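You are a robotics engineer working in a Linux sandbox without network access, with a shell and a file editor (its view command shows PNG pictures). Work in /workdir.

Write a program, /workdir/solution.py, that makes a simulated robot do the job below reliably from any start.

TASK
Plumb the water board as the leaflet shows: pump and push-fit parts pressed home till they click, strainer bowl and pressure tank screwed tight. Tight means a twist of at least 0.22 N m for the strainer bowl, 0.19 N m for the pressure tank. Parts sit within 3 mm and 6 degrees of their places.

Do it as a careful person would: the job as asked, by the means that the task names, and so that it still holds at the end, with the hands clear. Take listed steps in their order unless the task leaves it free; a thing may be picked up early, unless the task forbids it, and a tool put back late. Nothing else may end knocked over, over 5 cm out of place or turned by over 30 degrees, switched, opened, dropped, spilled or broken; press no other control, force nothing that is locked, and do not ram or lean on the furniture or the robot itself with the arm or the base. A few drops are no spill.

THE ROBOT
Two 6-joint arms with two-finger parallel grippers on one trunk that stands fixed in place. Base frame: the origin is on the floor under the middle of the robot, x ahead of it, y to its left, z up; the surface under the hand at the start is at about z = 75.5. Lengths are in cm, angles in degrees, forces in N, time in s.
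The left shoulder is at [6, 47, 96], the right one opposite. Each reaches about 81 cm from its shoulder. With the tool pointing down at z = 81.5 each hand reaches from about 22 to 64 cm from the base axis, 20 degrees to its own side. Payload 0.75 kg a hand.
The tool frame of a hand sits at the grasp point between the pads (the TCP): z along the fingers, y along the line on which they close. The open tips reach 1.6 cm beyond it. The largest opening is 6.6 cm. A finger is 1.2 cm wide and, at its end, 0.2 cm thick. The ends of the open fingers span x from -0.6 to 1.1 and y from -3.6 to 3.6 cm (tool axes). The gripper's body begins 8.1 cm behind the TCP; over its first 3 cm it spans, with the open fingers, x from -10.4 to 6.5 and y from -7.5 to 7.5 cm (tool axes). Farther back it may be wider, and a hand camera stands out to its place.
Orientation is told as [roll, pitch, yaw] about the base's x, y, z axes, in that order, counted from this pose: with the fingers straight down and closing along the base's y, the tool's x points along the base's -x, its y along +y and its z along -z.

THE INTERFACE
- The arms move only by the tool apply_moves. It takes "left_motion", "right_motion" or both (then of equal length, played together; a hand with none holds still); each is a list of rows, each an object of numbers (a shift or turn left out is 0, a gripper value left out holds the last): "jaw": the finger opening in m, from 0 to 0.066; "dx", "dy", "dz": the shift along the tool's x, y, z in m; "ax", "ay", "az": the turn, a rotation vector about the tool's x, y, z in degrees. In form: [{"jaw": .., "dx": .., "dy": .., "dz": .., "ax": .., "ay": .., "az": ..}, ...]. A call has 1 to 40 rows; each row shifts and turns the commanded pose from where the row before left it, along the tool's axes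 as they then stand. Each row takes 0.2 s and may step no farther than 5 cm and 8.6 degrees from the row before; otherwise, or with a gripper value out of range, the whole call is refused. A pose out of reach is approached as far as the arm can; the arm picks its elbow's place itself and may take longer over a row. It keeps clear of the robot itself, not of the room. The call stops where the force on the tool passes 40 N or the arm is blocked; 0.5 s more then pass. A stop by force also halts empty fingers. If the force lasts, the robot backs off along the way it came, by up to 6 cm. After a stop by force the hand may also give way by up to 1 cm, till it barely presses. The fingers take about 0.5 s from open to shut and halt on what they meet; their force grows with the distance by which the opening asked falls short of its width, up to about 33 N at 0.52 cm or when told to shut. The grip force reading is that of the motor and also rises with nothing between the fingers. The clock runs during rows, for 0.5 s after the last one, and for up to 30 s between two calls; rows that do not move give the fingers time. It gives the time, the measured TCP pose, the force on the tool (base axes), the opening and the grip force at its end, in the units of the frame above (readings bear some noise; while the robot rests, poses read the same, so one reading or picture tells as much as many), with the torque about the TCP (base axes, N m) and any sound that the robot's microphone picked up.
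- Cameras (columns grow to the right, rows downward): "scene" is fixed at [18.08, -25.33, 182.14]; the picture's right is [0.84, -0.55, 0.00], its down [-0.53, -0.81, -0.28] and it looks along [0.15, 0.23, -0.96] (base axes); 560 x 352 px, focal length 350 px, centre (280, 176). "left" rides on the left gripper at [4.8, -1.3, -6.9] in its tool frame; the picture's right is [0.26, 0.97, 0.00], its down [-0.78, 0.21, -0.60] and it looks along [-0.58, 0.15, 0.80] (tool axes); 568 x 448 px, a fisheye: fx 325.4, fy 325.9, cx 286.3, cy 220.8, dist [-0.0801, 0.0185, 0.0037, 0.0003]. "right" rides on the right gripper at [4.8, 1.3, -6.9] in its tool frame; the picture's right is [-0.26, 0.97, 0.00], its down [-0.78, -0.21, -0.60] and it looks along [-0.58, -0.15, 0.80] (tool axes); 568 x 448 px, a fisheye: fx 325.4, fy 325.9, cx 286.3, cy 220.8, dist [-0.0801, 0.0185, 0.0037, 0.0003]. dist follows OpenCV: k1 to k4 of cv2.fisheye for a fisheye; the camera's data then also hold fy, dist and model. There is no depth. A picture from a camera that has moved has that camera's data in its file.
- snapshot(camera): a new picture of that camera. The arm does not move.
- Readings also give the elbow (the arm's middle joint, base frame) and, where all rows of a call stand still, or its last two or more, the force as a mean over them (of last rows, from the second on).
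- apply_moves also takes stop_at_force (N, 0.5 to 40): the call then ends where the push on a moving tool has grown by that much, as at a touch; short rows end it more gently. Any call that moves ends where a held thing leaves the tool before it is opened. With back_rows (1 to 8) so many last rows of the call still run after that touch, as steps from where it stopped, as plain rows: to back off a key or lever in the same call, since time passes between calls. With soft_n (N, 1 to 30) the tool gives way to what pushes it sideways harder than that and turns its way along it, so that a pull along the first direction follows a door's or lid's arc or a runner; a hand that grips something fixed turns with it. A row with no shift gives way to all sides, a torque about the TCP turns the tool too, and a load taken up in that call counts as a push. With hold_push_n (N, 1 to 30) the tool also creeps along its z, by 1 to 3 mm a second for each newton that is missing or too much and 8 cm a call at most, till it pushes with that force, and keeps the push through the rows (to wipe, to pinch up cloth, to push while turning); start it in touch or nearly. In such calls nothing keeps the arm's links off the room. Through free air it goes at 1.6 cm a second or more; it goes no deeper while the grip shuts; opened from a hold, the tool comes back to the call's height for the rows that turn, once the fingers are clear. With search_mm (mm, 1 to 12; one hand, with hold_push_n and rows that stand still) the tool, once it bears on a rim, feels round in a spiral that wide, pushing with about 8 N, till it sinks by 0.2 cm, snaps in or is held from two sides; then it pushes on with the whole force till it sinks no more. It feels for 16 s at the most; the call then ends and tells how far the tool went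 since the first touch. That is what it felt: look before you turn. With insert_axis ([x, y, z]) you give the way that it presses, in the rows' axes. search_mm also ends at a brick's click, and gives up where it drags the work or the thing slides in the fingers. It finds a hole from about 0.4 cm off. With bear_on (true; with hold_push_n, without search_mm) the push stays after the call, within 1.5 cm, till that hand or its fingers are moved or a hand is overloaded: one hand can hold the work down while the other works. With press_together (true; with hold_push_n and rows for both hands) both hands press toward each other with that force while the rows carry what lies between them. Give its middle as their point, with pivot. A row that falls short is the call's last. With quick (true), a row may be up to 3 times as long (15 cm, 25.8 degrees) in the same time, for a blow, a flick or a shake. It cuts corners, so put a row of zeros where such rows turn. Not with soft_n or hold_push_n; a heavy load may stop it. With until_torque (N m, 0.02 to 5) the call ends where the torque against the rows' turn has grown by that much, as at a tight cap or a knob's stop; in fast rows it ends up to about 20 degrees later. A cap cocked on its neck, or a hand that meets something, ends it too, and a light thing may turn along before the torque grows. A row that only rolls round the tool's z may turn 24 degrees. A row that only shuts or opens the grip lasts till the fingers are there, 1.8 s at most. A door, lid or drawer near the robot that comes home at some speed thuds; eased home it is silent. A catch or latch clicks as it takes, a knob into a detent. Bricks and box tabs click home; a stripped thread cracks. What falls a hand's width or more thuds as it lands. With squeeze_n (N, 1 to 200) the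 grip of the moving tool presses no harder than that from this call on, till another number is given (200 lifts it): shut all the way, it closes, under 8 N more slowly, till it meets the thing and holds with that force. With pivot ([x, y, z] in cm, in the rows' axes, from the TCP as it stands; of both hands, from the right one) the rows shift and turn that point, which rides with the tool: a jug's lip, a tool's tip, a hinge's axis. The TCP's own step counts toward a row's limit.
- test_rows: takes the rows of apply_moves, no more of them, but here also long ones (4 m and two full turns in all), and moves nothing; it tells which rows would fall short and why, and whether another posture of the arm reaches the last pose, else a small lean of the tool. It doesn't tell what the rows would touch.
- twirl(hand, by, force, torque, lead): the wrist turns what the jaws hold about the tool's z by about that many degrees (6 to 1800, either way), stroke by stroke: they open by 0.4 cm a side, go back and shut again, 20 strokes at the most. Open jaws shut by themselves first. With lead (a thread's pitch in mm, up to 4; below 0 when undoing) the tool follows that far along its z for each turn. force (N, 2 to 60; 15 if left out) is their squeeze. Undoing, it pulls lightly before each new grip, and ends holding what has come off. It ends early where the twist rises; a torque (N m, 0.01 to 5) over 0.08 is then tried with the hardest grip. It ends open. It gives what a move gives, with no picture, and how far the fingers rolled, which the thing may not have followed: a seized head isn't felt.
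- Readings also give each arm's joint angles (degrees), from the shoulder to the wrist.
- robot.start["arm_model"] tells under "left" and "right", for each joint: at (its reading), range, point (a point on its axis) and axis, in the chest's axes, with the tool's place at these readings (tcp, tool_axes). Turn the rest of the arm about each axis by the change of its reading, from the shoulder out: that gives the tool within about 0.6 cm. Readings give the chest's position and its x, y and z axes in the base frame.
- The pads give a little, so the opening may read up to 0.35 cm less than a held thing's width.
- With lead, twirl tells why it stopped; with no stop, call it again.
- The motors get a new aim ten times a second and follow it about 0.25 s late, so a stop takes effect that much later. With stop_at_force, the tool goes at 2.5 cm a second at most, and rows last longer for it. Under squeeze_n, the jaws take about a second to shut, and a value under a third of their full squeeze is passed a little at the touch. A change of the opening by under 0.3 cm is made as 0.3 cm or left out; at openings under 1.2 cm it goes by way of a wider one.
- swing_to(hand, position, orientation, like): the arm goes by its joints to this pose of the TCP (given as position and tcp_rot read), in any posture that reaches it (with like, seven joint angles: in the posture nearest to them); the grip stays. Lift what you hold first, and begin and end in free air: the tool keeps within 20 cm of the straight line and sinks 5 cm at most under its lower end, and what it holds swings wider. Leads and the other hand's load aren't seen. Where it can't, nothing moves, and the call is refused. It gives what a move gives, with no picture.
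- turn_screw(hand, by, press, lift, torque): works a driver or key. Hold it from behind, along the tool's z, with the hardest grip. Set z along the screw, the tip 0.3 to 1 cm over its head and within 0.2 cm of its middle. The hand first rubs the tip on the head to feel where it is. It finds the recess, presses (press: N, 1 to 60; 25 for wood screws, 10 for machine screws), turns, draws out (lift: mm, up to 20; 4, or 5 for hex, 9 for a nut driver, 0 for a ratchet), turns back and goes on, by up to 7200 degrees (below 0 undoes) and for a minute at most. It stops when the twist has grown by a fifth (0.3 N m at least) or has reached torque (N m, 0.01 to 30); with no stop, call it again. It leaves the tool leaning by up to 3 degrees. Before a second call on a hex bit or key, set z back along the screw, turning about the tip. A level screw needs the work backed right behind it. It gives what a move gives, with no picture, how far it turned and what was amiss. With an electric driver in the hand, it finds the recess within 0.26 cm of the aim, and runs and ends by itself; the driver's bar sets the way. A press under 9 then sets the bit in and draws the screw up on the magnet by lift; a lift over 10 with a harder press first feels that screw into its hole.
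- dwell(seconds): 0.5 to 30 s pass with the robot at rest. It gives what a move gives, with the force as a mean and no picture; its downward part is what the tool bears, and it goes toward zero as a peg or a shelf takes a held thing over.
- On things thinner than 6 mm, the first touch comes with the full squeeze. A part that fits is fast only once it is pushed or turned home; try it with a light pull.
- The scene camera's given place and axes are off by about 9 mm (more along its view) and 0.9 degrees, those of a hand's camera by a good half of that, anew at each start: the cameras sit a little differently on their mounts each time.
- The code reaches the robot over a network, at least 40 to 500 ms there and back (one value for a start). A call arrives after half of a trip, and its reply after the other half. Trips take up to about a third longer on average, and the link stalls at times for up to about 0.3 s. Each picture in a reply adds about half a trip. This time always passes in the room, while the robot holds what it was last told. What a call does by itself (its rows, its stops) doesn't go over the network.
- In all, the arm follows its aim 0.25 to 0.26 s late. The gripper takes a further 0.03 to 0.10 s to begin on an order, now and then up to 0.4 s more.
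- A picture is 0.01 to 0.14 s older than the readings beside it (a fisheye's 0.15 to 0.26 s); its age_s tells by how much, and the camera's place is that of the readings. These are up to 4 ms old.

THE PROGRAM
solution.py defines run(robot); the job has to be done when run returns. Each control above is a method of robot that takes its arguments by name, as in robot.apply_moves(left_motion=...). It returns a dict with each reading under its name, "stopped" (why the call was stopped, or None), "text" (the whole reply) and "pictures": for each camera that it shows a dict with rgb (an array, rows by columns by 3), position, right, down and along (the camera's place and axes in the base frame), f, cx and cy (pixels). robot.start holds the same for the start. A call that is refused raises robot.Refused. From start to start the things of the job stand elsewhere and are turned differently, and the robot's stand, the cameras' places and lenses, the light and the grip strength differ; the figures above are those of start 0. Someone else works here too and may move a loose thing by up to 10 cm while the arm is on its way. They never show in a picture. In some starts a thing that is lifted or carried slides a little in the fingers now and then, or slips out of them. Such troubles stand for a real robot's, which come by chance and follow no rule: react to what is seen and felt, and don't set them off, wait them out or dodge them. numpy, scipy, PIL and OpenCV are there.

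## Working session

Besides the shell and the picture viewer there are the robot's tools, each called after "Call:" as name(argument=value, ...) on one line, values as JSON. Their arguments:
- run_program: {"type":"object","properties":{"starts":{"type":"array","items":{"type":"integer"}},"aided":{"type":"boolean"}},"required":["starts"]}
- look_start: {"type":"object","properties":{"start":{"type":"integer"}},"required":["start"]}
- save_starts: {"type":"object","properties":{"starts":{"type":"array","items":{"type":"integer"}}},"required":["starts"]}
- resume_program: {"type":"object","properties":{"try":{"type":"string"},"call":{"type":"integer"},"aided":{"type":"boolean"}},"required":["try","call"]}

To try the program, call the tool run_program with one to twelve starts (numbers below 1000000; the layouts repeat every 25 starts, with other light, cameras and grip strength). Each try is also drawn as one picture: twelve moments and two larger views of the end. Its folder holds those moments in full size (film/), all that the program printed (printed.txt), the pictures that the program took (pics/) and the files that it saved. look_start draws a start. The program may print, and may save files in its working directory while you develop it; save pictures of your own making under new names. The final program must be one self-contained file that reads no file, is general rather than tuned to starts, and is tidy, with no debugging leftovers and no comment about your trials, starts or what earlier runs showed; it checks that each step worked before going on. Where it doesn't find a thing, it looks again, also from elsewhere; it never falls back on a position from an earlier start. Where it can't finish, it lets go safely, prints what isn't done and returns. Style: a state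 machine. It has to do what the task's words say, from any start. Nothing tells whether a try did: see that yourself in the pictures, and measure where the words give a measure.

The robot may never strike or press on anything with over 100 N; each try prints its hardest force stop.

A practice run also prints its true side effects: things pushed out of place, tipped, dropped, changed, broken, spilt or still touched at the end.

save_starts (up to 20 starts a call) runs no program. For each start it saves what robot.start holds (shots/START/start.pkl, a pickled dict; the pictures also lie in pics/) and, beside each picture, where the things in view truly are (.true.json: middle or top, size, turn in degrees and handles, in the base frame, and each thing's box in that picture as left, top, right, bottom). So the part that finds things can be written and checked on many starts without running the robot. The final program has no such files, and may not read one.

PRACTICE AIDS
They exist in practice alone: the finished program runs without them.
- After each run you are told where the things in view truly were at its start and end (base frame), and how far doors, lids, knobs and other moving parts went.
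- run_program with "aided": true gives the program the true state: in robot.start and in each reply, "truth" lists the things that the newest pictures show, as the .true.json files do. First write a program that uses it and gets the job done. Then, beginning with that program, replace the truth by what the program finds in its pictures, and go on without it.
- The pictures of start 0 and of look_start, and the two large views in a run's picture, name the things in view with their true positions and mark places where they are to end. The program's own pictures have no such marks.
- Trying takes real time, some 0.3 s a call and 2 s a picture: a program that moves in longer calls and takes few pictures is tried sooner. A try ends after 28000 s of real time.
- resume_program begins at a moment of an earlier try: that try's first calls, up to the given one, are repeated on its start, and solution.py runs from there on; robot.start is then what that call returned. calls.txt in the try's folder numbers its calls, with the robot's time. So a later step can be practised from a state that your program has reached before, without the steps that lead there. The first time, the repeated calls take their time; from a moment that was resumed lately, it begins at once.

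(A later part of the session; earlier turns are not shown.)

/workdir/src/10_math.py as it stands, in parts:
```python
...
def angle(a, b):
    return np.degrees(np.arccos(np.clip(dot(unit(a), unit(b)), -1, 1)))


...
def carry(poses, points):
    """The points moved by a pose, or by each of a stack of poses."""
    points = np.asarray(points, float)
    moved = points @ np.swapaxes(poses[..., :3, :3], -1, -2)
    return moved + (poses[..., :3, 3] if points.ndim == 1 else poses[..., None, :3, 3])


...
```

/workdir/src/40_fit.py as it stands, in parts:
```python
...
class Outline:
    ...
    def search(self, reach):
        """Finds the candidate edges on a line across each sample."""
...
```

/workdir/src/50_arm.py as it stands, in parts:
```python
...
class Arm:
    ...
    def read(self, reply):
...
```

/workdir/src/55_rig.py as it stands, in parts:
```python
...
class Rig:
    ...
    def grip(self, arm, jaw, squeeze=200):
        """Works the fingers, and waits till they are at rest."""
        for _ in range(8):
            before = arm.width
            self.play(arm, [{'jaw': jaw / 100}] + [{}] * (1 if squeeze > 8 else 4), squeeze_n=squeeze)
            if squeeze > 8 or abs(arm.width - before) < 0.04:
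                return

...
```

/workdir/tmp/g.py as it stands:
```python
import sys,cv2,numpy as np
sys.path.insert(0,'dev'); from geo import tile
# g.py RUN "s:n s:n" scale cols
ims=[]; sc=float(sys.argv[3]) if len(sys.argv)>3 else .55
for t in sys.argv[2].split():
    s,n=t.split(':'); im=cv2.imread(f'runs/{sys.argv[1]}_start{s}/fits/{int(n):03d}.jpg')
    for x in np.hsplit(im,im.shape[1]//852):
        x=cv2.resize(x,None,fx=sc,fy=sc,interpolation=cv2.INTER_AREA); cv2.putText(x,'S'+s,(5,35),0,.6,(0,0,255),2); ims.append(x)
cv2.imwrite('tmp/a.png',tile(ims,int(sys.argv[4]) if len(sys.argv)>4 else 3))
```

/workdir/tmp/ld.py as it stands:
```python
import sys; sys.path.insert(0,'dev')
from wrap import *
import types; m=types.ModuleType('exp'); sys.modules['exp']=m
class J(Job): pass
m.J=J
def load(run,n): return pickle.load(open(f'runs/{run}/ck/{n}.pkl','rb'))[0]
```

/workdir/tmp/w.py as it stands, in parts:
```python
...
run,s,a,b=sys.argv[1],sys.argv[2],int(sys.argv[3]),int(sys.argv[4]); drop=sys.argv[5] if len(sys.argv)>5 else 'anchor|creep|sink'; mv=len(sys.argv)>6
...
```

```bash
cd /workdir; for x in "0 479 525" "1 622 650" "2 352 382"; do echo "-- $x"; python3 tmp/w.py 040 $x 'anchor|creep|sink|settle|== (lift|recover|choose|inspect|locate|done|enter)|the (left|right)|drawn'; done
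```

```text
-- 0 479 525
479 gripped miss=[.26 -.42 .05 -.01 -.02 .04] width=4.05 wanted=4.20 lean=40.00 tilt=39.87 q=-5.2,41.3,94.2,7.0,81.8,10.6
481 spot .82 n=45 ste=.4,-1.2,-.1,.2,.2,.1 pic=132 err=[-.56 -.04 -.46] tilt 1.3/0
481 way fix 4.72 lean=40.81 w=4.05
481 == align gauge
485 spot .85 n=74 ste=-1.1,-1.1,-9.2,.1,.1,.5 pic=135 err=[-.40 -.21 .08] tilt 1.7/2
485 == dip gauge
490 spot .76 n=66 ste=2.8,2.6,-4.0,-.2,.0,-.3 pic=138 err=[-.42 -.25 -.22] tilt 3.6/1
494 over 1 h=2.12 [.03 -.02] t-.4,-.4 F9,-10,-6 Tz-.05 w=4.05 s=snap
497 touch h=1.49 [-.01 .12] t-.2,-.1 F-7,7,3 Tz-.04 w=4.05
498 dipped h=1.13 [-.08 .06] t0.2,.1 F-12,10,4 Tz0.02 w=4.05
498 == press gauge
501 F9 h=.39 [.02 .03] t0.7,-.8 F4,-2,16 Tz-.34 w=4.05
502 F16 h=.37 [.02 .03] t0.7,-.9 F-4,4,21 Tz0.02 w=4.05
503 F22 h=.36 [.01 .05] t0.9,-.9 F1,-0,26 Tz-.36 w=4.05
504 F28 h=.35 [.02 .05] t1.0,-1.0 F8,-7,33 Tz-.41 w=4.05
505 left arm stopped in row 5 (left hand): force on tool passed its limit at 42 N
505 F35 h=.36 [-.00 .03] t1.1,-1.2 F-4,4,-0 Tz0.04 w=4.05
506 left arm stopped in row 5 (left hand): force on tool passed its limit at 47 N
506 F42 h=.34 [-.03 .07] t1.2,-1.1 F-1,-1,-4 Tz0.28 w=4.05
507 left arm stopped in row 5 (left hand): force on tool passed its limit at 49 N
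507 F50 h=.34 [-.02 .07] t1.2,-1.3 F-5,2,-5 Tz0.22 w=4.05
508 TROUBLE gauge did not click
509 == look_again gauge
515 spot .84 n=94 ste=-2.0,-2.5,3.3,.1,.1,.3 pic=142 err=[-.44 -.24 -.00] tilt 3.4/4
516 dipped h=.53 [-.02 .06] t0.0,-.6 F-10,9,10 Tz0.22 w=4.05
516 == press gauge
518 F9 h=.49 [-.01 .07] t0.2,-.4 F3,-3,18 Tz-.07 w=4.05
519 F16 h=.44 [.00 .10] t0.5,-.8 F2,-3,27 Tz-.12 w=4.05
520 F22 h=.44 [.01 .10] t0.3,-.8 F7,-8,34 Tz0.24 w=4.05
521 left arm stopped in row 3 (left hand): force on tool passed its limit at 40 N
521 F28 h=.46 [-.02 .06] t0.5,-1.0 F-5,4,1 Tz0.15 w=4.05
522 left arm stopped in row 4 (left hand): force on tool passed its limit at 43 N
522 F35 h=.43 [-.01 .07] t0.6,-1.4 F-3,1,-1 Tz0.08 w=4.05
523 left arm stopped in row 5 (left hand): force on tool passed its limit at 50 N
523 F42 h=.43 [-.02 .07] t0.7,-1.7 F-1,-0,-3 Tz0.04 w=4.05
524 left arm stopped in row 4 (left hand): force on tool passed its limit at 46 N
524 F50 h=.42 [-.01 .06] t0.8,-2.1 F-3,2,0 Tz0.09 w=4.05
525 TROUBLE gauge did not click
-- 1 622 650
622 spot .77 n=44 ste=.0,.0,.0,.1,.1,.0 pic=112 err=[.08 .06 -.06] tilt 3.2/3
622 way fix 4.17 lean=30.07 w=1.65
622 == align stop
626 spot .64 n=45 ste=.4,-.6,4.9,-.1,-.0,.1 pic=115 err=[.13 .05 .15] tilt .4/3
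626 == dip stop
629 spot .61 n=43 ste=-.6,1.0,.1,.0,-.0,.0 pic=118 err=[.09 .00 .15] tilt .8/3
632 over 1 h=2.23 [.07 .09] t0.0,.1 F4,3,4 Tz-.03 w=1.65
636 touch h=1.85 [.08 .11] t-.0,-.0 F4,3,12 Tz-.08 w=1.65
637 dipped h=1.85 [.07 .11] t0.1,-.4 F8,5,10 Tz-.02 w=1.65
638 dipped h=1.18 [-.19 -.06] t-.2,.4 F3,2,4 Tz-.03 w=1.65
638 == press stop
640 F9 h=.36 [-.10 -.02] t-.1,.1 F-1,1,19 Tz-.03 w=1.65
641 F16 h=.35 [-.09 -.02] t-.2,.0 F-5,-2,25 Tz0.04 w=1.65
642 F22 h=.35 [-.09 -.03] t-.2,-.1 F-4,-3,29 Tz0.18 w=1.65
643 F28 h=.34 [-.09 -.03] t-.3,-.0 F-2,-0,35 Tz0.24 w=1.65
644 right arm stopped in row 4 (right hand): force on tool passed its limit at 40
644 F35 h=.37 [-.13 -.02] t-.5,.1 F-8,-4,-0 Tz0.06 w=1.65
645 right arm stopped in row 4 (right hand): force on tool passed its limit at 42
645 F42 h=.37 [-.13 -.02] t-.5,.1 F-7,-4,-0 Tz0.07 w=1.65
646 right arm stopped in row 5 (right hand): force on tool passed its limit at 43
646 F50 h=.37 [-.14 -.03] t-.5,.2 F-6,-4,0 Tz0.02 w=1.65
647 TROUBLE stop did not click
648 == look_again stop
-- 2 352 382
354 touch h=1.47 [.05 -.08] t-.7,.0 F-4,-5,4 Tz-.05 w=1.44
355 dipped h=1.04 [-.01 -.07] t-.5,.1 F4,2,4 Tz0.03 w=1.44
357 spot .83 n=93 ste=.1,.1,.1,.0,-.0,.0 pic=72 err=[-.18 .04 .01] tilt .6/0
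357 seen h=.98 [-.03 -.05] t-.5,.2 F4,2,4 Tz0.03 w=1.44
357 == press short link
359 F9 h=.33 [.01 .19] t0.5,.0 F9,11,16 Tz-.06 w=1.42
360 F16 h=.32 [-.00 .17] t0.3,-.0 F2,3,21 Tz0.18 w=1.42
361 F22 h=.31 [-.01 .17] t0.4,.0 F10,11,28 Tz-.04 w=1.42
362 right arm stopped in row 5 (right hand): force on tool passed its limit at 40
362 F28 h=.37 [-.01 .17] t0.5,.2 F-7,-8,0 Tz-.04 w=1.42
363 right arm stopped in row 4 (right hand): force on tool passed its limit at 41
363 F35 h=.35 [-.03 .16] t0.7,.4 F-6,-6,2 Tz-.08 w=1.44
364 right arm stopped in row 5 (right hand): force on tool passed its limit at 45
364 F42 h=.24 [-.04 .20] t1.2,.6 F-5,-5,-2 Tz-.14 w=1.44 s=snap
367 TROUBLE right arm stopped in row 8 (right hand): force on tool passed its limit at 40 N
380 located [56.52 -4.02 78.41]
380 == pick short link
380 take right h(0, 0, 4.05) d1.16 u0 r0 at=[56.52 -4.02 78.41] tilt=.10
382 spot .44 n=30 ste=.0,-.1,-11.4,1.4,1.3,.2 pic=73 err=[1.18 1.27 -2.20] tilt .1/0
382 TROUBLE short link is not in its place
```

```bash
cd /workdir; python3 tmp/w.py 040 1 648 720 '(?!spot|TROU|SKIP|F22|== (dip|lift))' ; python3 tmp/w.py 040 0 526 612 '(?!spot|TROU|SKIP|F22|drawn|== (dip|lift))'; python3 tmp/g.py 040 "0:142 1:122" .6 3
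cat > tmp/cl.py <<'E'
import glob,re,sys,collections
for d in sorted(glob.glob(f'runs/{sys.argv[1]}_start*'),key=lambda d:int(d.split('start')[-1])):
    o=[]
    for m in re.finditer(r'== press (.*?) t=(.*?)\n *\d+ ==',open(d+'/log.txt').read(),re.S):
        f=re.search(r' F(\d+) .*s=snap',m[2]); o.append(''.join(w[:2] for w in m[1].split()[-1:])+(f[1] if f else 'X'))
    print(d.split('start')[-1],*o)
E
python3 tmp/cl.py 040
```

```text
653 spot .58 n=32 ste=.1,-.3,-.7,.1,.0,-.1 pic=122 err=[.15 .01 .01] tilt .2/1
658 F22 h=.15 [.05 -.03] t-.0,-.0 F-0,-0,30 Tz0.04 w=1.65
663 TROUBLE stop did not click
664 == lift stop
671 spot .71 n=39 ste=-1.7,3.7,1.5,-.2,-.0,.0 pic=123 err=[.22 .01 .01] tilt 4.3/7
676 spot .67 n=48 ste=.1,-.8,3.1,-.1,-.0,.1 pic=126 err=[.17 .07 .09] tilt .2/3
676 == dip stop
679 spot .70 n=51 ste=-.4,.8,-.3,.1,.0,-.1 pic=129 err=[.13 .09 .03] tilt .7/3
695 F22 h=.30 [-.00 .01] t-.4,-.4 F2,2,27 Tz0.16 w=1.65
700 TROUBLE stop did not click
706 spot .48 n=25 ste=.5,-1.1,.9,.1,.0,-.0 pic=133 err=[.20 .02 .06] tilt 1.3/0
706 spot .46 n=25 ste=1.0,-2.9,2.2,.0,.0,.0 pic=134 err=[.11 -.00 .12] tilt 3.2/0
711 F22 h=.22 [.03 -.03] t-.2,-.2 F3,2,30 Tz-.01 w=1.65
716 TROUBLE stop did not click
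716 SKIP stop [([60.5, -17.8, 79.6], 0, -57.0), ([60.5, 31.2, 79.0], 0, -92.0), ([60.4, 26.0, 79.0], 0, -92.0), ([60.7, 36.4, 79.0], 0, -92.0)]
532 spot .78 n=72 ste=-1.3,-.4,-4.3,.0,-.1,-.1 pic=146 err=[-.41 -.27 .04] tilt 2.5/3
537 F22 h=.27 [.10 -.02] t0.8,-1.3 F13,-16,32 Tz-.46 w=4.05
542 TROUBLE gauge did not click
543 == lift gauge
544 drawn 3 h=.43 [.04 -.01] t1.5,-2.0 F-5,7,-7 Tz0.05 w=4.05
545 drawn 5 h=.54 [.07 -.05] t1.4,-2.1 F-1,1,-8 Tz-.02 w=4.05
546 drawn 8 h=2.23 [.48 -.62] t-.2,-3.4 F1,-2,-7 Tz-.03 w=4.02
548 spot .68 n=35 ste=.7,.6,1.1,-.0,-.2,-.5 pic=147 err=[-.40 -.61 -.52] tilt 2.2/9
554 spot .77 n=67 ste=8.8,2.6,-2.4,-.1,.7,.6 pic=150 err=[-.40 -.23 -.02] tilt 10.0/9
554 == dip gauge
557 spot .85 n=78 ste=-.0,-.3,-3.9,.0,-.0,-.0 pic=153 err=[-.42 -.20 -.03] tilt .7/1
572 F22 h=.81 [.15 .12] t1.2,-2.3 F0,3,30 Tz-1.06 w=4.05
577 TROUBLE gauge did not click
584 spot .81 n=89 ste=-2.3,.1,-2.6,-.0,-.2,-.1 pic=157 err=[-.43 -.26 -.04] tilt 3.8/4
589 F22 h=.68 [.19 -.00] t0.7,-2.2 F4,-4,35 Tz-.57 w=4.05
594 TROUBLE gauge did not click
594 SKIP gauge [([50.4, -4.2, 80.7], 3, 17.0)]
596 drawn 3 h=.68 [.11 -.02] t1.8,-3.7 F-1,2,-7 Tz-.03 w=4.05
597 drawn 5 h=.77 [.11 -.08] t1.5,-3.4 F-4,4,-5 Tz-.28 w=4.05
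598 drawn 8 h=1.09 [.22 -.29] t1.1,-3.3 F-4,2,-9 Tz0.04 w=4.02
599 drawn 12 h=3.94 [1.22 -1.00] t-1.2,-5.3 F1,-1,-7 Tz-.09 w=4.02
0 pu16 li16 st16 gaX gaX gaX gaX gaX ri22 ri16 ri16 va16 va16 va16
1 pu22 li22 stX stX stX stX ri22 vaX vaX vaX vaX vaX vaX va16
2 pu35 li42 li16 st22 ga16 ri16 ri42 ri28 va16 va22 va16
3 pu16 li22 li16 st28 ga16 ri22 ri16 ri16 va16 va16 va22
4 pu16 li28 li16 st22 ri22 ri16 ri16 va16 va22 va16
5 pu16 li16 li22 ga22 ri16 ri16 ri16 va16 va16 va16
6 pu16 li22 ga16 ri16 ri16 ri28 va16 va9 va9
7 pu28 li22 li16 st16 ga22 ri16 ri22 ri22 va16 va16 va16
8 pu28 li16 li22 st9 ga28 ri16 ri16 ri16 va9 va9 va16
9 li42 ga9
11 pu16 li16 st28 ga16 ri16 ri22 ri16 va16 va9 va16
24 pu28 li28 li28 st9 ri22 ri16 ri16 va16 va16 va9
```

View /workdir/tmp/a.png

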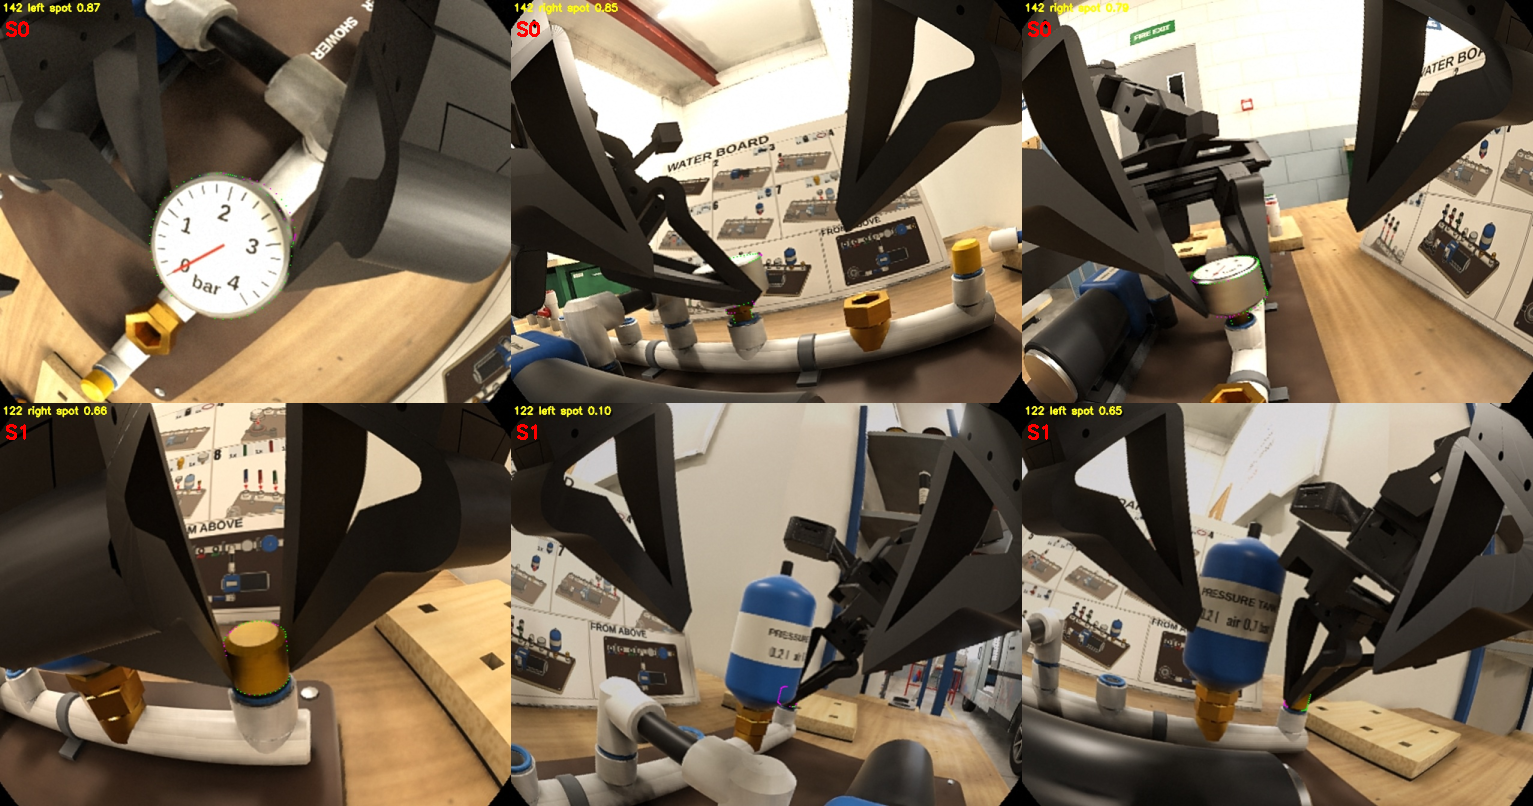

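```bash
cd /workdir; cat > tmp/a3.py <<'E'
exec(open('tmp/ld.py').read())
import glob,re
for d in sorted(glob.glob('runs/040_start*'),key=lambda d:int(d.split('start')[-1])):
    seen=set()
    for m in re.finditer(r'(\d+) == press (.*?) t=(.*?)\n *\d+ ==',open(d+'/log.txt').read(),re.S):
        f=re.search(r' F(\d+) .*s=snap',m[3]); f=f[1] if f else 'X'
        if m[2] in seen or not(m[2] in('stop',) or f in('X','42','35','28')): continue
        seen.add(m[2]); job=load(d[5:],m[1]); a=job.arm
        c=carry(a.grip,np.array([(-.085,0,1.6),(.955,0,1.6)]))
        hs=re.findall(r' F\d+ h=(\S+)',m[3])
        print(d.split('start')[-1],m[1],m[2],f,'corner z',c[:,2].round(2),'lean',round(angle(a.grip[:3,2],-Z)),'q',a.joints.round().astype(int),'h',*hs[:5])
E
python3 tmp/a3.py
```

```text
0 462 stop 16 corner z [2.16 1.98] lean 10 q [34 38 80 -2 51 15] h 0.19 0.06
0 498 gauge X corner z [2.77 3.49] lean 43 q [ 48  50  67  15  20 159] h 0.39 0.37 0.36 0.35 0.36
1 638 stop X corner z [2.15 1.62] lean 31 q [29 44 74 -8 33 12] h 0.36 0.35 0.35 0.34 0.37
1 1021 green valve X corner z [4.37 3.69] lean 41 q [ 34  46  60  15  35 -22] h -1.96
1 1088 red valve X corner z [3.39 2.94] lean 26 q [ 36  51  51 -12  54  25] h
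2 75 pump 35 corner z [2.39 2.35] lean 10 q [ 45  49  64  -9  57 -39] h 0.24 0.22 0.21 0.19 0.08
2 357 short link 42 corner z [2.56 3.04] lean 35 q [  43   51   61  -14   34 -123] h 0.33 0.32 0.31 0.37 0.35
2 587 stop 22 corner z [2.01 1.71] lean 17 q [24 46 65  0 51  1] h 0.52 0.51 0.41
2 726 red riser 42 corner z [4.03 3.38] lean 39 q [37 52 59 -5 31 11] h 0.16 0.14 0.12 -0.13 -0.29
2 767 blue riser 28 corner z [4.   3.49] lean 30 q [ 31  49  60   7  42 -10] h 0.23 0.14 -0.10 -0.39
3 500 stop 28 corner z [2.23 2.01] lean 12 q [ 15  35  86   6  49 -40] h 0.18 0.13 0.12 0.03
4 294 short link 28 corner z [3.25 3.57] lean 26 q [  46   48   62   -4   40 -125] h 0.38 0.14 0.14 0.08
4 571 stop 22 corner z [2.14 1.77] lean 21 q [ 30  42  75   2  44 -14] h 0.33 0.32 0.23
6 723 blue riser 28 corner z [3.63 3.71] lean 4 q [23 38 75  2 72 -2] h 0.31 0.32 0.30 0.07
7 77 pump 28 corner z [2.42 3.06] lean 45 q [46 55 65 49 21 87] h 0.15 0.12 0.11 -0.00
7 549 stop 16 corner z [2.22 1.58] lean 38 q [ 38  52  62 -15  31  24] h 0.34 0.27
8 88 pump 28 corner z [2.41 2.22] lean 14 q [ 49  45  73   1  45 -40] h 0.16 0.12 0.07 -0.29
8 495 stop 9 corner z [1.93 1.76] lean 10 q [ 29  46  64   6  59 -20] h 0.17
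8 531 gauge 28 corner z [3.32 2.66] lean 39 q [46 60 44  2 36 -3] h 0.25 0.15 0.14 0.12
9 345 short link 42 corner z [3.27 3.12] lean 32 q [43 54 53 19 45 30] h 0.58 0.57 0.58 0.54 0.47
11 521 stop 28 corner z [2.31 1.96] lean 20 q [28 49 60  0 51 11] h 0.21 0.20 0.18 0.08
24 76 pump 28 corner z [2.48 2.47] lean 1 q [ 39  37  87  -3  55 -52] h 0.12 0.10 0.00 -0.12
24 246 short link 28 corner z [2.97 2.97] lean 17 q [32 44 69 13 57 24] h 0.32 0.30 0.28 0.06
24 306 long link 28 corner z [3.95 3.48] lean 33 q [ 60  49  63   1  37 -40] h 0.36 0.35 0.34 0.27
24 480 stop 9 corner z [2.28 2.09] lean 11 q [ 15  35  86   4  49 -40] h 0.04
```

```bash
cd /workdir; grep -h -A3 "== start_thread tank" runs/040_start*/log.txt | grep swing | tr '\n' ';'; echo; grep -h -A3 "== start_thread bowl" runs/040_start*/log.txt | grep swing | tr '\n' ';'; echo; python3 tmp/w.py 040 11 366 470 'anchor|creep|sink|settle|== (lift|recover|choose|inspect|locate|done|enter)|the (left|right)|drawn' | awk 'NR<16 || NR%4==0'; python3 tmp/w.py 040 8 376 386 'anchor' 1
```

```text
 420 swing -95 20 ; 377 swing -95 25 ; 397 swing -55 60 ; 485 swing -105 30 ; 378 swing -110 0 ; 395 swing -155 165 ; 377 swing -110 5 ; 390 swing -165 155 ; 414 swing -95 40 ; 566 swing -100 5 ; 409 swing -100 20 ; 410 swing -70 5 ; 379 swing -130 30 ; 400 swing -75 85 ; 493 swing -120 35 ;
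 198 swing -290 35 ; 195 swing -295 30 ; 237 swing -165 160 ; 261 swing -165 160 ; 182 swing -295 25 ; 185 swing -295 25 ; 189 swing -310 10 ; 183 swing -305 20 ; 201 swing -305 20 ; 344 swing -305 20 ; 174 swing -295 25 ; 183 swing -285 35 ; 192 swing -280 40 ; 220 swing -290 30 ;
366 spot .65 n=176 ste=-1.3,.5,3.2,-.0,-.1,-.0 pic=93 err=[-.09 -.33 .03] tilt 1.6/1
372 over 2 h=1.18 [-.09 -.04] t-.1,.2 F-5,-2,1 Tz-.01 w=5.47
375 touch h=.99 [-.15 -.03] t-.1,.1 F-2,-1,5 Tz0.00 w=5.47
376 dipped h=.68 [-.03 .03] t0.1,-.1 F0,1,7 Tz0.16 w=5.47
376 == start_thread tank
377 swing -95 25
378 turned 94 h=.67 [.01 .16] t0.8,-1.0 F-9,-13,1 Tz0.31 w=5.47
379 TROUBLE right arm stopped in row 9 (right hand): force on tool passed its limit at 40 N
381 == regrip tank
381 take right h(0, 0, 7.0) d5.58 u0 r0 at=[60.40 -11.84 85.62] tilt=.00
383 spot .71 n=100 ste=-.0,-.1,3.9,.0,.0,.2 pic=94 err=[-.09 -.32 .01] tilt .1/0
385 spot .55 n=71 ste=.0,.1,.1,-.0,.0,-.0 pic=95 err=[-.09 -.31 -.01] tilt .0/0
397 gripped miss=[.43 -.48 1.01 .28 .04 -.05] width=5.50 wanted=5.58 lean=40.00 tilt=40.04 q=32.8,42.8,70.6,-1.0,27.2,6.0
397 == start_thread tank
397 swing -55 60
398 turned 148 h=.53 [-.09 .12] t0.3,.4 F-24,-22,4 Tz0.23 w=5.50
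413 turned 376 h=.34 [-.13 .27] t-.4,.7 F-19,-21,3 Tz0.19 w=5.44
436 turned 833 h=.35 [-.16 .28] t-.6,1.0 F-18,-19,4 Tz0.25 w=5.47
463 tried .36 h=.27 [.27 .19] t-.1,-2.4 F28,12,0 Tz1.54 w=5.50
469 spot .75 n=31 ste=.1,.1,.0,-.0,.0,-.0 pic=97 err=[.21 -.41 -.25] tilt 90.2/90
376 >r 2 dip/step q25,45,64,41,56,-77 a-q -0.0,-0.3,-1.5,-0.4,0.6,0.8
376 sink left=.04 str=.0,1.2,-.3,-.3,.1,.3
377 >r 2 dip/step q25,45,64,41,56,-77 a-q -0.0,-0.4,-1.5,-0.4,0.6,0.8
377 sink left=-.04 str=.0,1.2,-.3,-.3,.1,.3
377 touch h=.81 [-.10 .04] t0.1,.5 F-6,-3,2 Tz0.00 w=5.49
377 == enter tank
378 >r 3 enter/step q25,45,65,41,55,-78 a-q 0.1,-0.0,-1.0,-0.9,0.1,0.9
378 dipped h=.43 [-.15 -.08] t0.1,.3 F12,4,11 Tz0.24 w=5.49
378 == start_thread tank
379 >l 14 go/park q10,-26,115,0,71,-1 a-q -0.0,-1.2,0.3,-0.2,-0.4,0.1
379 swing -130 30
380 >r 33 swing_to/stroke q46,55,46,-35,74,90 a-q -0.3,0.8,-2.5,0.1,1.5,-0.0
380 turned 120 h=.38 [-.27 .31] t0.4,.3 F-14,-15,2 Tz0.32 w=5.49
381 >r 9 start_thread/step q46,55,46,-35,74,90 a-q -0.0,-3.5,-1.4,-1.1,0.1,0.4
381 pulled h=.42 [-.26 .31] t0.4,.3 F23,25,-8 Tz-.20 w=5.49
381 == screw tank
382 >r 3 wind_back/screw q46,55,46,-35,74,90 a-q -0.1,-1.4,-1.3,-0.4,0.6,0.4
383 >r 2 wind_back/screw q46,55,46,-35,75,91 a-q -0.1,-1.4,-1.2,-0.7,0.3,-0.1
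384 >r 20 swing_to/wind_back q24,63,31,39,86,-92 a-q -0.2,1.1,-4.3,-0.3,1.9,0.5
384 settle miss=[.24 .18 .24] tilt=.84 str=-.1,2.4,-3.2,-.0,1.3,.0 tri=-.1,.4,-.9,-.2,.7,.5
385 >r 1 nudge/settle q24,64,31,39,86,-93 a-q -0.1,-0.4,-3.6,0.0,1.4,1.0
385 TROUBLE something is in way of right arm
385 == recover tank
386 >r 2 let_go/withdraw q24,64,32,39,86,-93 a-q -0.1,-0.4,-3.7,0.0,1.4,1.0
```

```bash
cd /workdir; for x in "5 120 182" "7 578 603" "4 590 640"; do echo "-- $x"; python3 tmp/w.py 040 $x 'anchor|sink|settle|== (lift|recover|choose|inspect|locate|done|enter)|the (left|right)'; done | cut -c1-130
```

```text
-- 5 120 182
123 creep mark=1.68 miss=[.25 -.14 .14] F-21,13,2 lag=.84
124 creep mark=.78 miss=[.02 -.06 -.19] F-21,12,3 lag=.84
125 creep mark=0 miss=[-.21 .14 -.76] F-22,13,6 lag=.84
126 creep mark=-.15 miss=[-.27 .11 -.88] F-22,14,6 lag=.84
127 creep mark=-.30 miss=[-.24 .14 -.98] F-18,11,8 lag=.84
128 creep mark=-.45 miss=[-.28 .20 -1.12] F-20,13,8 lag=.84
129 creep mark=-.60 miss=[-.38 .25 -1.23] F-21,13,9 lag=.84
130 creep mark=-.75 miss=[-.37 .28 -1.36] F-19,12,10 lag=.84
130 TROUBLE fingers met something at screen
142 located [64.46 12.72 76.03]
142 == pick screen
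142 take left h(0, 0, 3.2) d2.3 u0 r0.0 at=[64.46 12.72 76.03] tilt=.02
144 spot .78 n=19 ste=-.1,.1,1.1,1.1,.2,-.8 pic=33 err=[1.05 .68 -.79] tilt .1/0
146 spot .73 n=27 ste=-.2,.1,.8,.9,.0,-.2 pic=34 err=[1.99 .72 -.99] tilt .4/0
149 creep mark=1.60 miss=[.10 -.11 .04] F-21,16,4 lag=.81
150 creep mark=.70 miss=[.08 -.15 .00] F-22,18,4 lag=.81
151 creep mark=0 miss=[.11 -.06 -.05] F-23,15,4 lag=.81
153 gripped miss=[-.26 -.46 -.17 -.11 .07 .05] width=1.76 wanted=2.30 lean=40.76 tilt=39.75 q=35.8,69.2,37.3,-33.4,45.5,60.8
155 spot .51 n=32 ste=-.2,-.8,.1,.1,.2,.5 pic=35 err=[2.14 .98 -.63] tilt 1.2/1
155 way fix 3.72 lean=40.48 w=1.76
155 == align screen
160 spot .39 n=38 ste=.1,-.1,.7,-.1,.1,.0 pic=38 err=[2.23 .55 -.56] tilt .5/1
160 spot .45 n=41 ste=.3,1.2,-2.4,-.6,.1,.1 pic=39 err=[1.80 .55 -.46] tilt .8/1
160 == dip screen
163 spot .48 n=42 ste=-.3,.0,.4,-.1,-.0,.0 pic=42 err=[1.69 .73 -.33] tilt .2/1
169 over 1 h=1.23 [.03 -.02] t0.6,.0 F-7,15,1 Tz-.22 w=1.76 s=snap
171 touch h=.55 [-.06 .04] t1.0,.5 F-6,11,4 Tz-.24 w=1.76
172 dipped h=.33 [.12 -.07] t0.0,-.1 F1,-3,8 Tz0.09 w=1.76
172 == settle_in screen
173 creep mark=0 miss=[-.19 .13 -.18] F1,-5,7 lag=1.30
174 creep mark=-.15 miss=[-.20 .14 -.31] F0,-1,7 lag=1.30
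175 creep mark=-.30 miss=[-.21 .15 -.46] F-0,1,9 lag=1.30
176 creep mark=-.45 miss=[-.17 .25 -.53] F2,-4,9 lag=1.30
176 in h=.18 [.17 -.25] t-.7,-.4 F2,-4,9 Tz0.22 w=1.73
176 == release screen
180 spot .27 n=28 ste=9.6,4.3,4.5,-.1,.4,-.5 pic=45 err=[20.43 4.87 73.77] tilt 10.5/90
180 rests h=-.50 [-.09 .41] t9.6,4.3 F8,-15,-6 Tz-.22 w=2.83 s=thud
180 TROUBLE screen does not lie in its seat
-- 7 578 603
579 spot .83 n=88 ste=.1,.4,6.9,-.0,.1,-.0 pic=128 err=[.68 -.68 .11] tilt .4/1
585 over 1 h=1.89 [-.04 .10] t0.1,.1 F-16,8,2 Tz-.09 w=4.00 s=snap
587 touch h=1.81 [-.06 .11] t0.1,.1 F11,-5,7 Tz-.20 w=4.00
588 dipped h=1.79 [-.03 .07] t-.1,.0 F7,-2,7 Tz-.21 w=4.00
589 dipped h=1.78 [-.00 .04] t0.0,-.2 F-4,2,11 Tz-.08 w=4.00
590 dipped h=1.70 [.04 .03] t-.2,-.2 F19,-9,12 Tz-.22 w=4.00
590 == dip gauge
591 drawn 3 h=2.00 [.15 .00] t-.3,-.3 F5,-1,-7 Tz-.02 w=4.00
597 spot .82 n=122 ste=-4.6,-1.4,5.7,.0,-.1,.1 pic=132 err=[.66 -.53 .03] tilt 4.3/2
597 TROUBLE a straight move is out of reach
600 spot .70 n=55 ste=1.7,.6,-.8,.2,-.2,-.1 pic=133 err=[.82 -.78 -.04] tilt 2.3/2
600 way fix 5.65 lean=42.11 w=4.00
600 == align gauge
-- 4 590 640
590 located [45.92 46.95 76.80]
590 == pick gauge
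590 take left h(0, 0, 3.8) d4.2 u0 r0 at=[45.92 46.95 76.80] tilt=.09
592 spot .47 n=31 ste=-.3,.0,10.9,-.0,-.2,-.1 pic=129 err=[-.09 .38 -.18] tilt .4/0
594 spot .67 n=55 ste=-.1,-.6,6.5,.0,-.0,.0 pic=130 err=[-.11 .36 -.16] tilt .9/0
598 creep mark=1.47 miss=[-.23 -.10 -.27] F10,5,-3 lag=.67
599 creep mark=.87 miss=[-.15 -.07 -.11] F10,4,-5 lag=.67
600 creep mark=.11 miss=[.07 .12 .19] F0,0,4 lag=.67
601 gripped miss=[.27 .30 -.04 -.08 -.01 -.10] width=4.03 wanted=4.20 lean=40.00 tilt=40.28 q=-15.4,39.0,98.5,37.3,67.7,-138.0
603 spot .81 n=74 ste=.4,.0,-.1,.1,.1,.2 pic=131 err=[-.10 .38 -.01] tilt .4/0
603 way fix 8.08 lean=40.37 w=4.03
603 == align gauge
605 TROUBLE right arm stopped in row 9 (left hand): force on tool passed its limit at 40 N
607 spot .91 n=62 ste=.0,.3,.0,-.0,.0,-.0 pic=132 err=[.37 .51 -.07] tilt .5/1
607 way fix 7.93 lean=40.57 w=4.03
607 == align gauge
612 spot .54 n=63 ste=-.0,.1,-1.3,.0,-.0,-.0 pic=135 err=[.45 .50 -.04] tilt .1/0
612 == dip gauge
617 spot .48 n=62 ste=-.1,-.2,-.1,.0,-.0,.0 pic=138 err=[.39 .44 .02] tilt .3/1
623 over 1 h=2.12 [-.03 -.05] t0.4,.4 F-18,19,0 Tz0.01 w=4.03 s=snap
627 touch h=1.79 [-.05 -.02] t0.7,.7 F4,-4,5 Tz-.03 w=4.03
628 dipped h=1.74 [.05 -.02] t0.2,.3 F9,-9,-4 Tz0.02 w=4.03
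629 dipped h=1.64 [.09 -.13] t-.2,-.0 F4,-4,7 Tz0.02 w=4.03
630 dipped h=1.64 [.06 -.09] t-.1,.1 F-6,5,6 Tz0.02 w=4.03
630 == dip gauge
631 drawn 3 h=2.96 [.54 -.49] t-1.0,-.9 F18,-18,-5 Tz-.01 w=4.03
636 spot .48 n=79 ste=-3.9,-3.2,3.9,-.1,.1,.3 pic=142 err=[.13 .68 -.08] tilt 4.7/2
636 TROUBLE a straight move is out of reach
639 spot .87 n=59 ste=1.8,1.9,.5,.1,-.1,.1 pic=143 err=[.42 .49 -.01] tilt 1.5/1
639 way fix 10.80 lean=37.98 w=4.03
639 == align gauge
```

```bash
cd /workdir; python3 tmp/w.py 040 5 113 122 'anchor|sink|settle' | cut -c1-150; python3 tmp/g.py 040 "5:31 5:32 5:33 5:34 5:35 5:42" .45 4; python3 tmp/w.py 040 7 586 598 '.' 1;  python3 tmp/w.py 040 4 604 605 '.' 1; python3 tmp/w.py 040 4 629 636 '.' 1
```

```text
113 spot .85 n=77 ste=-.1,-.4,-2.0,.1,-.1,.2 pic=30 err=[-.09 .52 .09] tilt .4/0
113 rests h=.17 [.05 -.08] t-.1,-.4 F-2,2,-7 Tz-.02 w=1.46 s=snap
113 == done ring
113 == choose ring
113 == pick screen
113 take left h(0, 0, 3.2) d2.3 u0 r0.0 at=[64.42 12.75 76.03] tilt=.04
115 spot .86 n=36 ste=.0,-.0,-.0,.0,-.0,-.1 pic=31 err=[-.05 .54 -.14] tilt .0/0
117 spot .74 n=18 ste=.1,-.0,-.1,.2,.0,-.1 pic=32 err=[.11 .58 -.26] tilt .1/0
586 >l 4 dip/step q28,66,32,41,61,-68 a-q -0.1,0.3,-1.6,-0.3,0.8,1.0
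587 >l 2 dip/step q28,66,32,41,61,-68 a-q -0.1,0.6,-1.7,-0.3,0.8,0.9
588 >l 2 enter/step q28,66,32,41,61,-68 a-q 0.0,1.1,-2.2,-0.9,1.2,1.1
589 >l 3 enter/step q28,67,31,41,61,-68 a-q 0.0,1.2,-1.1,-1.1,0.8,1.2
590 >l 2 enter/step q27,67,31,41,61,-68 a-q 0.1,1.3,-1.0,-1.3,1.1,1.4
591 >l 12 draw_out/dip q27,66,31,41,61,-68 a-q -0.0,-2.9,-1.5,0.4,0.1,0.3
592 >l 3 line/hover q28,66,30,40,62,-67 a-q 0.1,-2.6,-1.6,-0.2,0.5,0.9
593 >l 1 nudge/settle q28,66,30,40,62,-66 a-q -0.0,-2.6,-1.3,0.1,0.5,0.6
596 >r 2 go/travel q51,41,71,-35,31,48 a-q -0.1,-3.4,0.6,-0.1,-0.3,0.1
598 >l 2 holding/recover q28,66,30,40,62,-66 a-q -0.0,-2.5,-1.2,0.1,0.3,0.5
604 >l 28 go/travel q44,59,38,10,42,-13 a-q 0.0,-2.0,2.1,-0.2,-2.1,0.0
605 >r 12 go/travel q28,37,88,63,34,-81 a-q 3.3,2.7,5.2,40.5,-8.3,-42.3 STOP
629 >l 8 enter/step q45,61,42,8,37,-12 a-q 0.1,-0.1,2.2,-0.3,-1.1,0.4
630 >l 2 enter/step q45,61,42,8,37,-12 a-q 0.1,-0.0,2.2,-0.4,-1.0,0.6
631 >l 13 draw_out/dip q45,61,40,8,38,-12 a-q 0.1,-3.7,1.8,-0.1,-2.0,0.4
632 >l 3 line/hover q45,60,41,8,39,-12 a-q 0.3,-3.8,2.1,-0.6,-1.6,0.8
635 >r 38 go/travel q69,49,71,-68,70,113 a-q -0.0,-0.3,-1.0,-0.1,0.0,0.1
```

View /workdir/tmp/a.png

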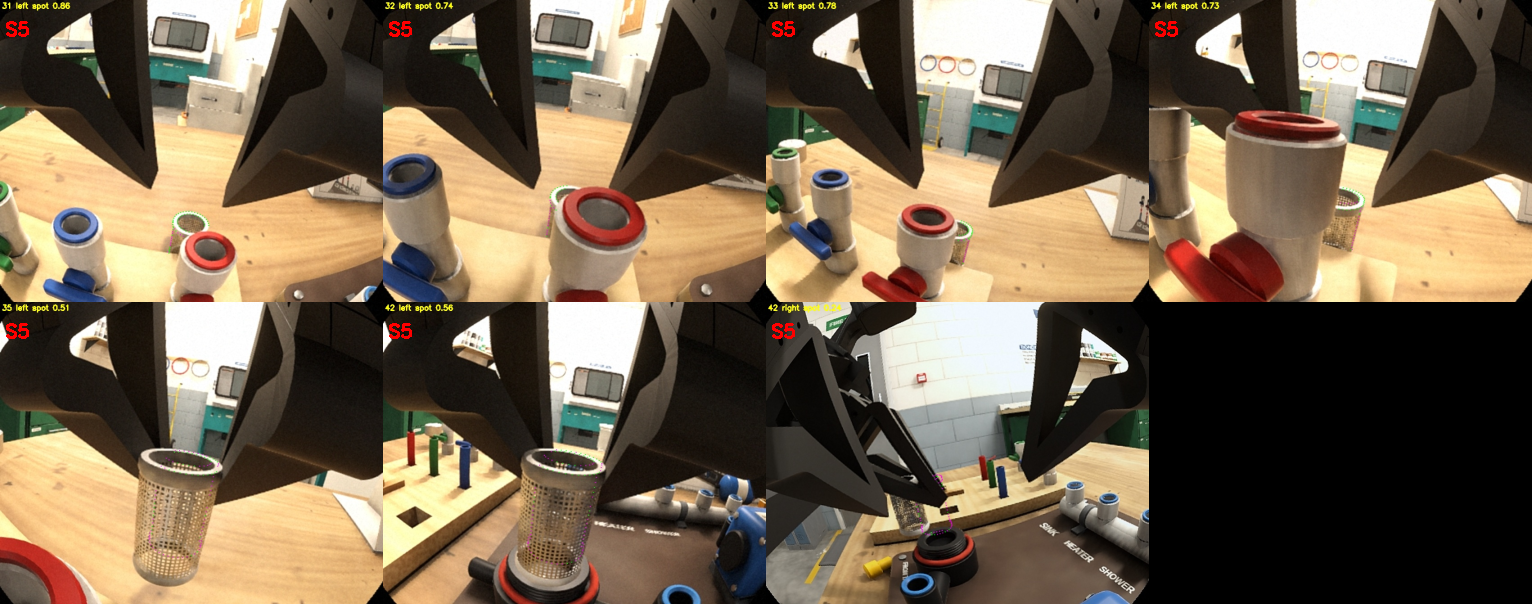

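```bash
cd /workdir; python3 tmp/w.py 040 11 240 262 'anchor|sink|settle|creep' 1 | cut -c1-130 | head -32; python3 tmp/w.py 040 0 396 402 'anchor|sink|settle|creep' 1 | cut -c1-130;  grep -h gripped runs/03[6-9]*/log.txt runs/040*/log.txt | python3 -c "
import sys,re,collections,numpy as np
D=collections.defaultdict(list)
for l in sys.stdin:
    m=re.search(r'width=(\S+) wanted=(\S+)',l); D[m[2]].append(float(m[1])-float(m[2]))
for k in sorted(D): a=np.sort(D[k]).round(2); print(k,len(a),a[:3],a[-3:])
"
```

```text
240 spot .92 n=113 ste=-.3,-.2,22.2,-.6,-1.4,.0 pic=56 err=[-.12 -.30 .07] tilt 89.7/90
241 >r 22 line/take q25,26,110,1,44,-55 a-q 0.4,-0.3,-0.7,-0.2,1.0,0.6
242 spot .84 n=142 ste=-.2,.0,-.1,-.0,-.0,-.0 pic=57 err=[-.13 -.31 .07] tilt 89.5/90
243 >r 2 nudge/settle q25,27,110,1,44,-55 a-q 0.5,-0.4,-1.2,-0.3,0.6,1.0
244 >r 6 nudge/settle q25,26,110,1,44,-54 a-q 0.4,-2.4,-1.0,-0.1,0.5,0.4
245 >r 9 nudge/creep q25,28,110,1,42,-54 a-q 0.4,-0.3,-0.3,-0.2,0.3,0.6
246 >r 3 nudge/creep q25,29,110,1,41,-55 a-q 0.2,-0.3,-0.2,-0.3,0.3,0.8
247 >r 2 nudge/creep q25,30,110,1,40,-55 a-q 0.5,-0.5,-0.1,-0.4,0.2,0.9
248 >r 2 take/pick q26,30,110,1,40,-54 a-q 0.3,-0.6,-0.2,0.0,0.4,0.3
248 gripped miss=[-.21 -.12 -.41 .23 -.01 .05] width=1.06 wanted=1.16 lean=90.00 tilt=.52 q=25.6,30.3,110.3,.7,39.8,-54.1
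248 == lift short link
249 >r 17 line/lift q26,24,110,1,46,-54 a-q 0.3,-2.3,-1.0,-0.2,0.5,0.4
249 == inspect short link
250 spot .62 n=91 ste=-.5,.9,.0,.0,.1,.0 pic=58 err=[-.18 -.32 .05] tilt 88.8/90
250 way pass 16.50 lean=89.50 w=1.06
250 == hand_over short link
251 >r 11 go/travel q53,21,74,4,64,24 a-q 0.3,-1.8,-2.3,0.0,1.0,0.4
252 spot .77 n=112 ste=-.3,.2,.0,-.0,.0,-.0 pic=59 err=[-.09 -.29 .03] tilt 106.5/108
252 take left h(0, 0, 4.05) d1.16 u0 r0 at=[33.01 -1.75 99.53] tilt=106.55
252 TROUBLE no clear route for left arm
252 == recover short link
253 >r 2 holding/recover q53,21,74,5,64,24 a-q 0.3,-1.6,-2.0,-0.1,0.8,0.4
253 == inspect short link
254 spot .75 n=109 ste=.2,-.1,-.0,.0,-.0,.0 pic=60 err=[-.16 -.33 -.01] tilt 107.1/108
254 way pass 16.51 lean=89.32 w=1.06
254 == hand_over short link
255 >r 2 go/travel q52,22,74,5,63,23 a-q 0.0,0.5,-1.5,-0.1,0.6,0.0
256 spot .74 n=109 ste=-.0,.0,-.0,.0,-.0,-.0 pic=61 err=[-.16 -.36 .07] tilt 107.6/109
256 take left h(0, 0, 4.05) d1.16 u0 r0 at=[33.54 -1.53 99.36] tilt=107.62
256 TROUBLE no clear route for left arm
256 == recover short link
257 >r 2 holding/recover q52,22,74,5,63,23 a-q 0.1,0.3,-1.7,-0.1,0.7,0.0
396 >r 3 nudge/creep q-39,41,117,76,62,-142 a-q 0.3,-0.2,0.2,0.5,0.0,-0.1
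397 >r 1 nudge/settle q-39,41,117,76,62,-142 a-q 0.3,-0.2,0.3,0.7,0.5,-0.1
398 >r 2 take/pick q-39,41,117,76,62,-142 a-q 0.3,-0.2,0.2,0.6,0.5,-0.1
398 gripped miss=[-.24 -.23 .06 .04 .00 .11] width=5.49 wanted=5.58 lean=30.00 tilt=60.75 q=-38.9,40.7,117.2,76.4,62.3,-141.5
398 == lift tank
399 >r 16 line/lift q-39,33,119,74,64,-136 a-q 0.0,-2.5,0.3,-0.1,0.5,0.3
399 == inspect tank
400 spot .32 n=18 ste=.1,.0,-.3,-.1,-.2,-.1 pic=109 err=[-.67 -.19 .10] tilt 90.7/90
400 spot .35 n=19 ste=.7,.5,-.3,-.1,-.2,-.0 pic=110 err=[-.68 -.19 .11] tilt 90.7/90
400 way fix 8.14 lean=30.23 w=5.49
400 == align tank
400 TROUBLE no clear route for right arm
400 == recover tank
401 >r 2 holding/recover q-39,33,119,74,64,-136 a-q 0.0,-2.2,-0.0,-0.0,0.4,0.3
401 == inspect tank
402 spot .34 n=19 ste=.2,-.1,-.3,-.1,-.2,-.0 pic=111 err=[-.66 -.19 .16] tilt 90.8/91
402 spot .35 n=19 ste=.3,.1,-.3,-.1,-.2,-.0 pic=112 err=[-.66 -.19 .16] tilt 90.8/91
402 way fix 8.14 lean=30.23 w=5.49
402 == align tank
402 TROUBLE no clear route for right arm
402 == recover tank
0.40 27 [-0.06 -0.05 -0.05] [0.08 0.08 0.09]
1.16 29 [-0.22 -0.21 -0.19] [-0.06  0.14  0.28]
1.18 42 [-0.16 -0.15 -0.15] [-0.12 -0.12  0.06]
1.28 1 [-0.22] [-0.22]
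1.63 1 [-0.57] [-0.57]
1.80 9 [-0.15 -0.15 -0.15] [-0.14 -0.14 -0.14]
2.06 1 [-0.06] [-0.06]
2.16 33 [-0.16 -0.15 -0.15] [-0.11 -0.1  -0.1 ]
2.30 24 [-0.54 -0.02 -0.02] [0.06 0.06 0.08]
2.41 1 [-0.09] [-0.09]
2.43 1 [-0.27] [-0.27]
4.20 14 [-0.27 -0.2  -0.18] [-0.15 -0.14 -0.13]
4.70 25 [-0.21 -0.19 -0.19] [-0.06 -0.06 -0.05]
4.88 18 [-0.14 -0.13 -0.1 ] [-0.05 -0.04  0.  ]
5.58 22 [-0.15 -0.14 -0.13] [-0.08 -0.07 -0.03]
5.70 1 [-0.15] [-0.15]
```

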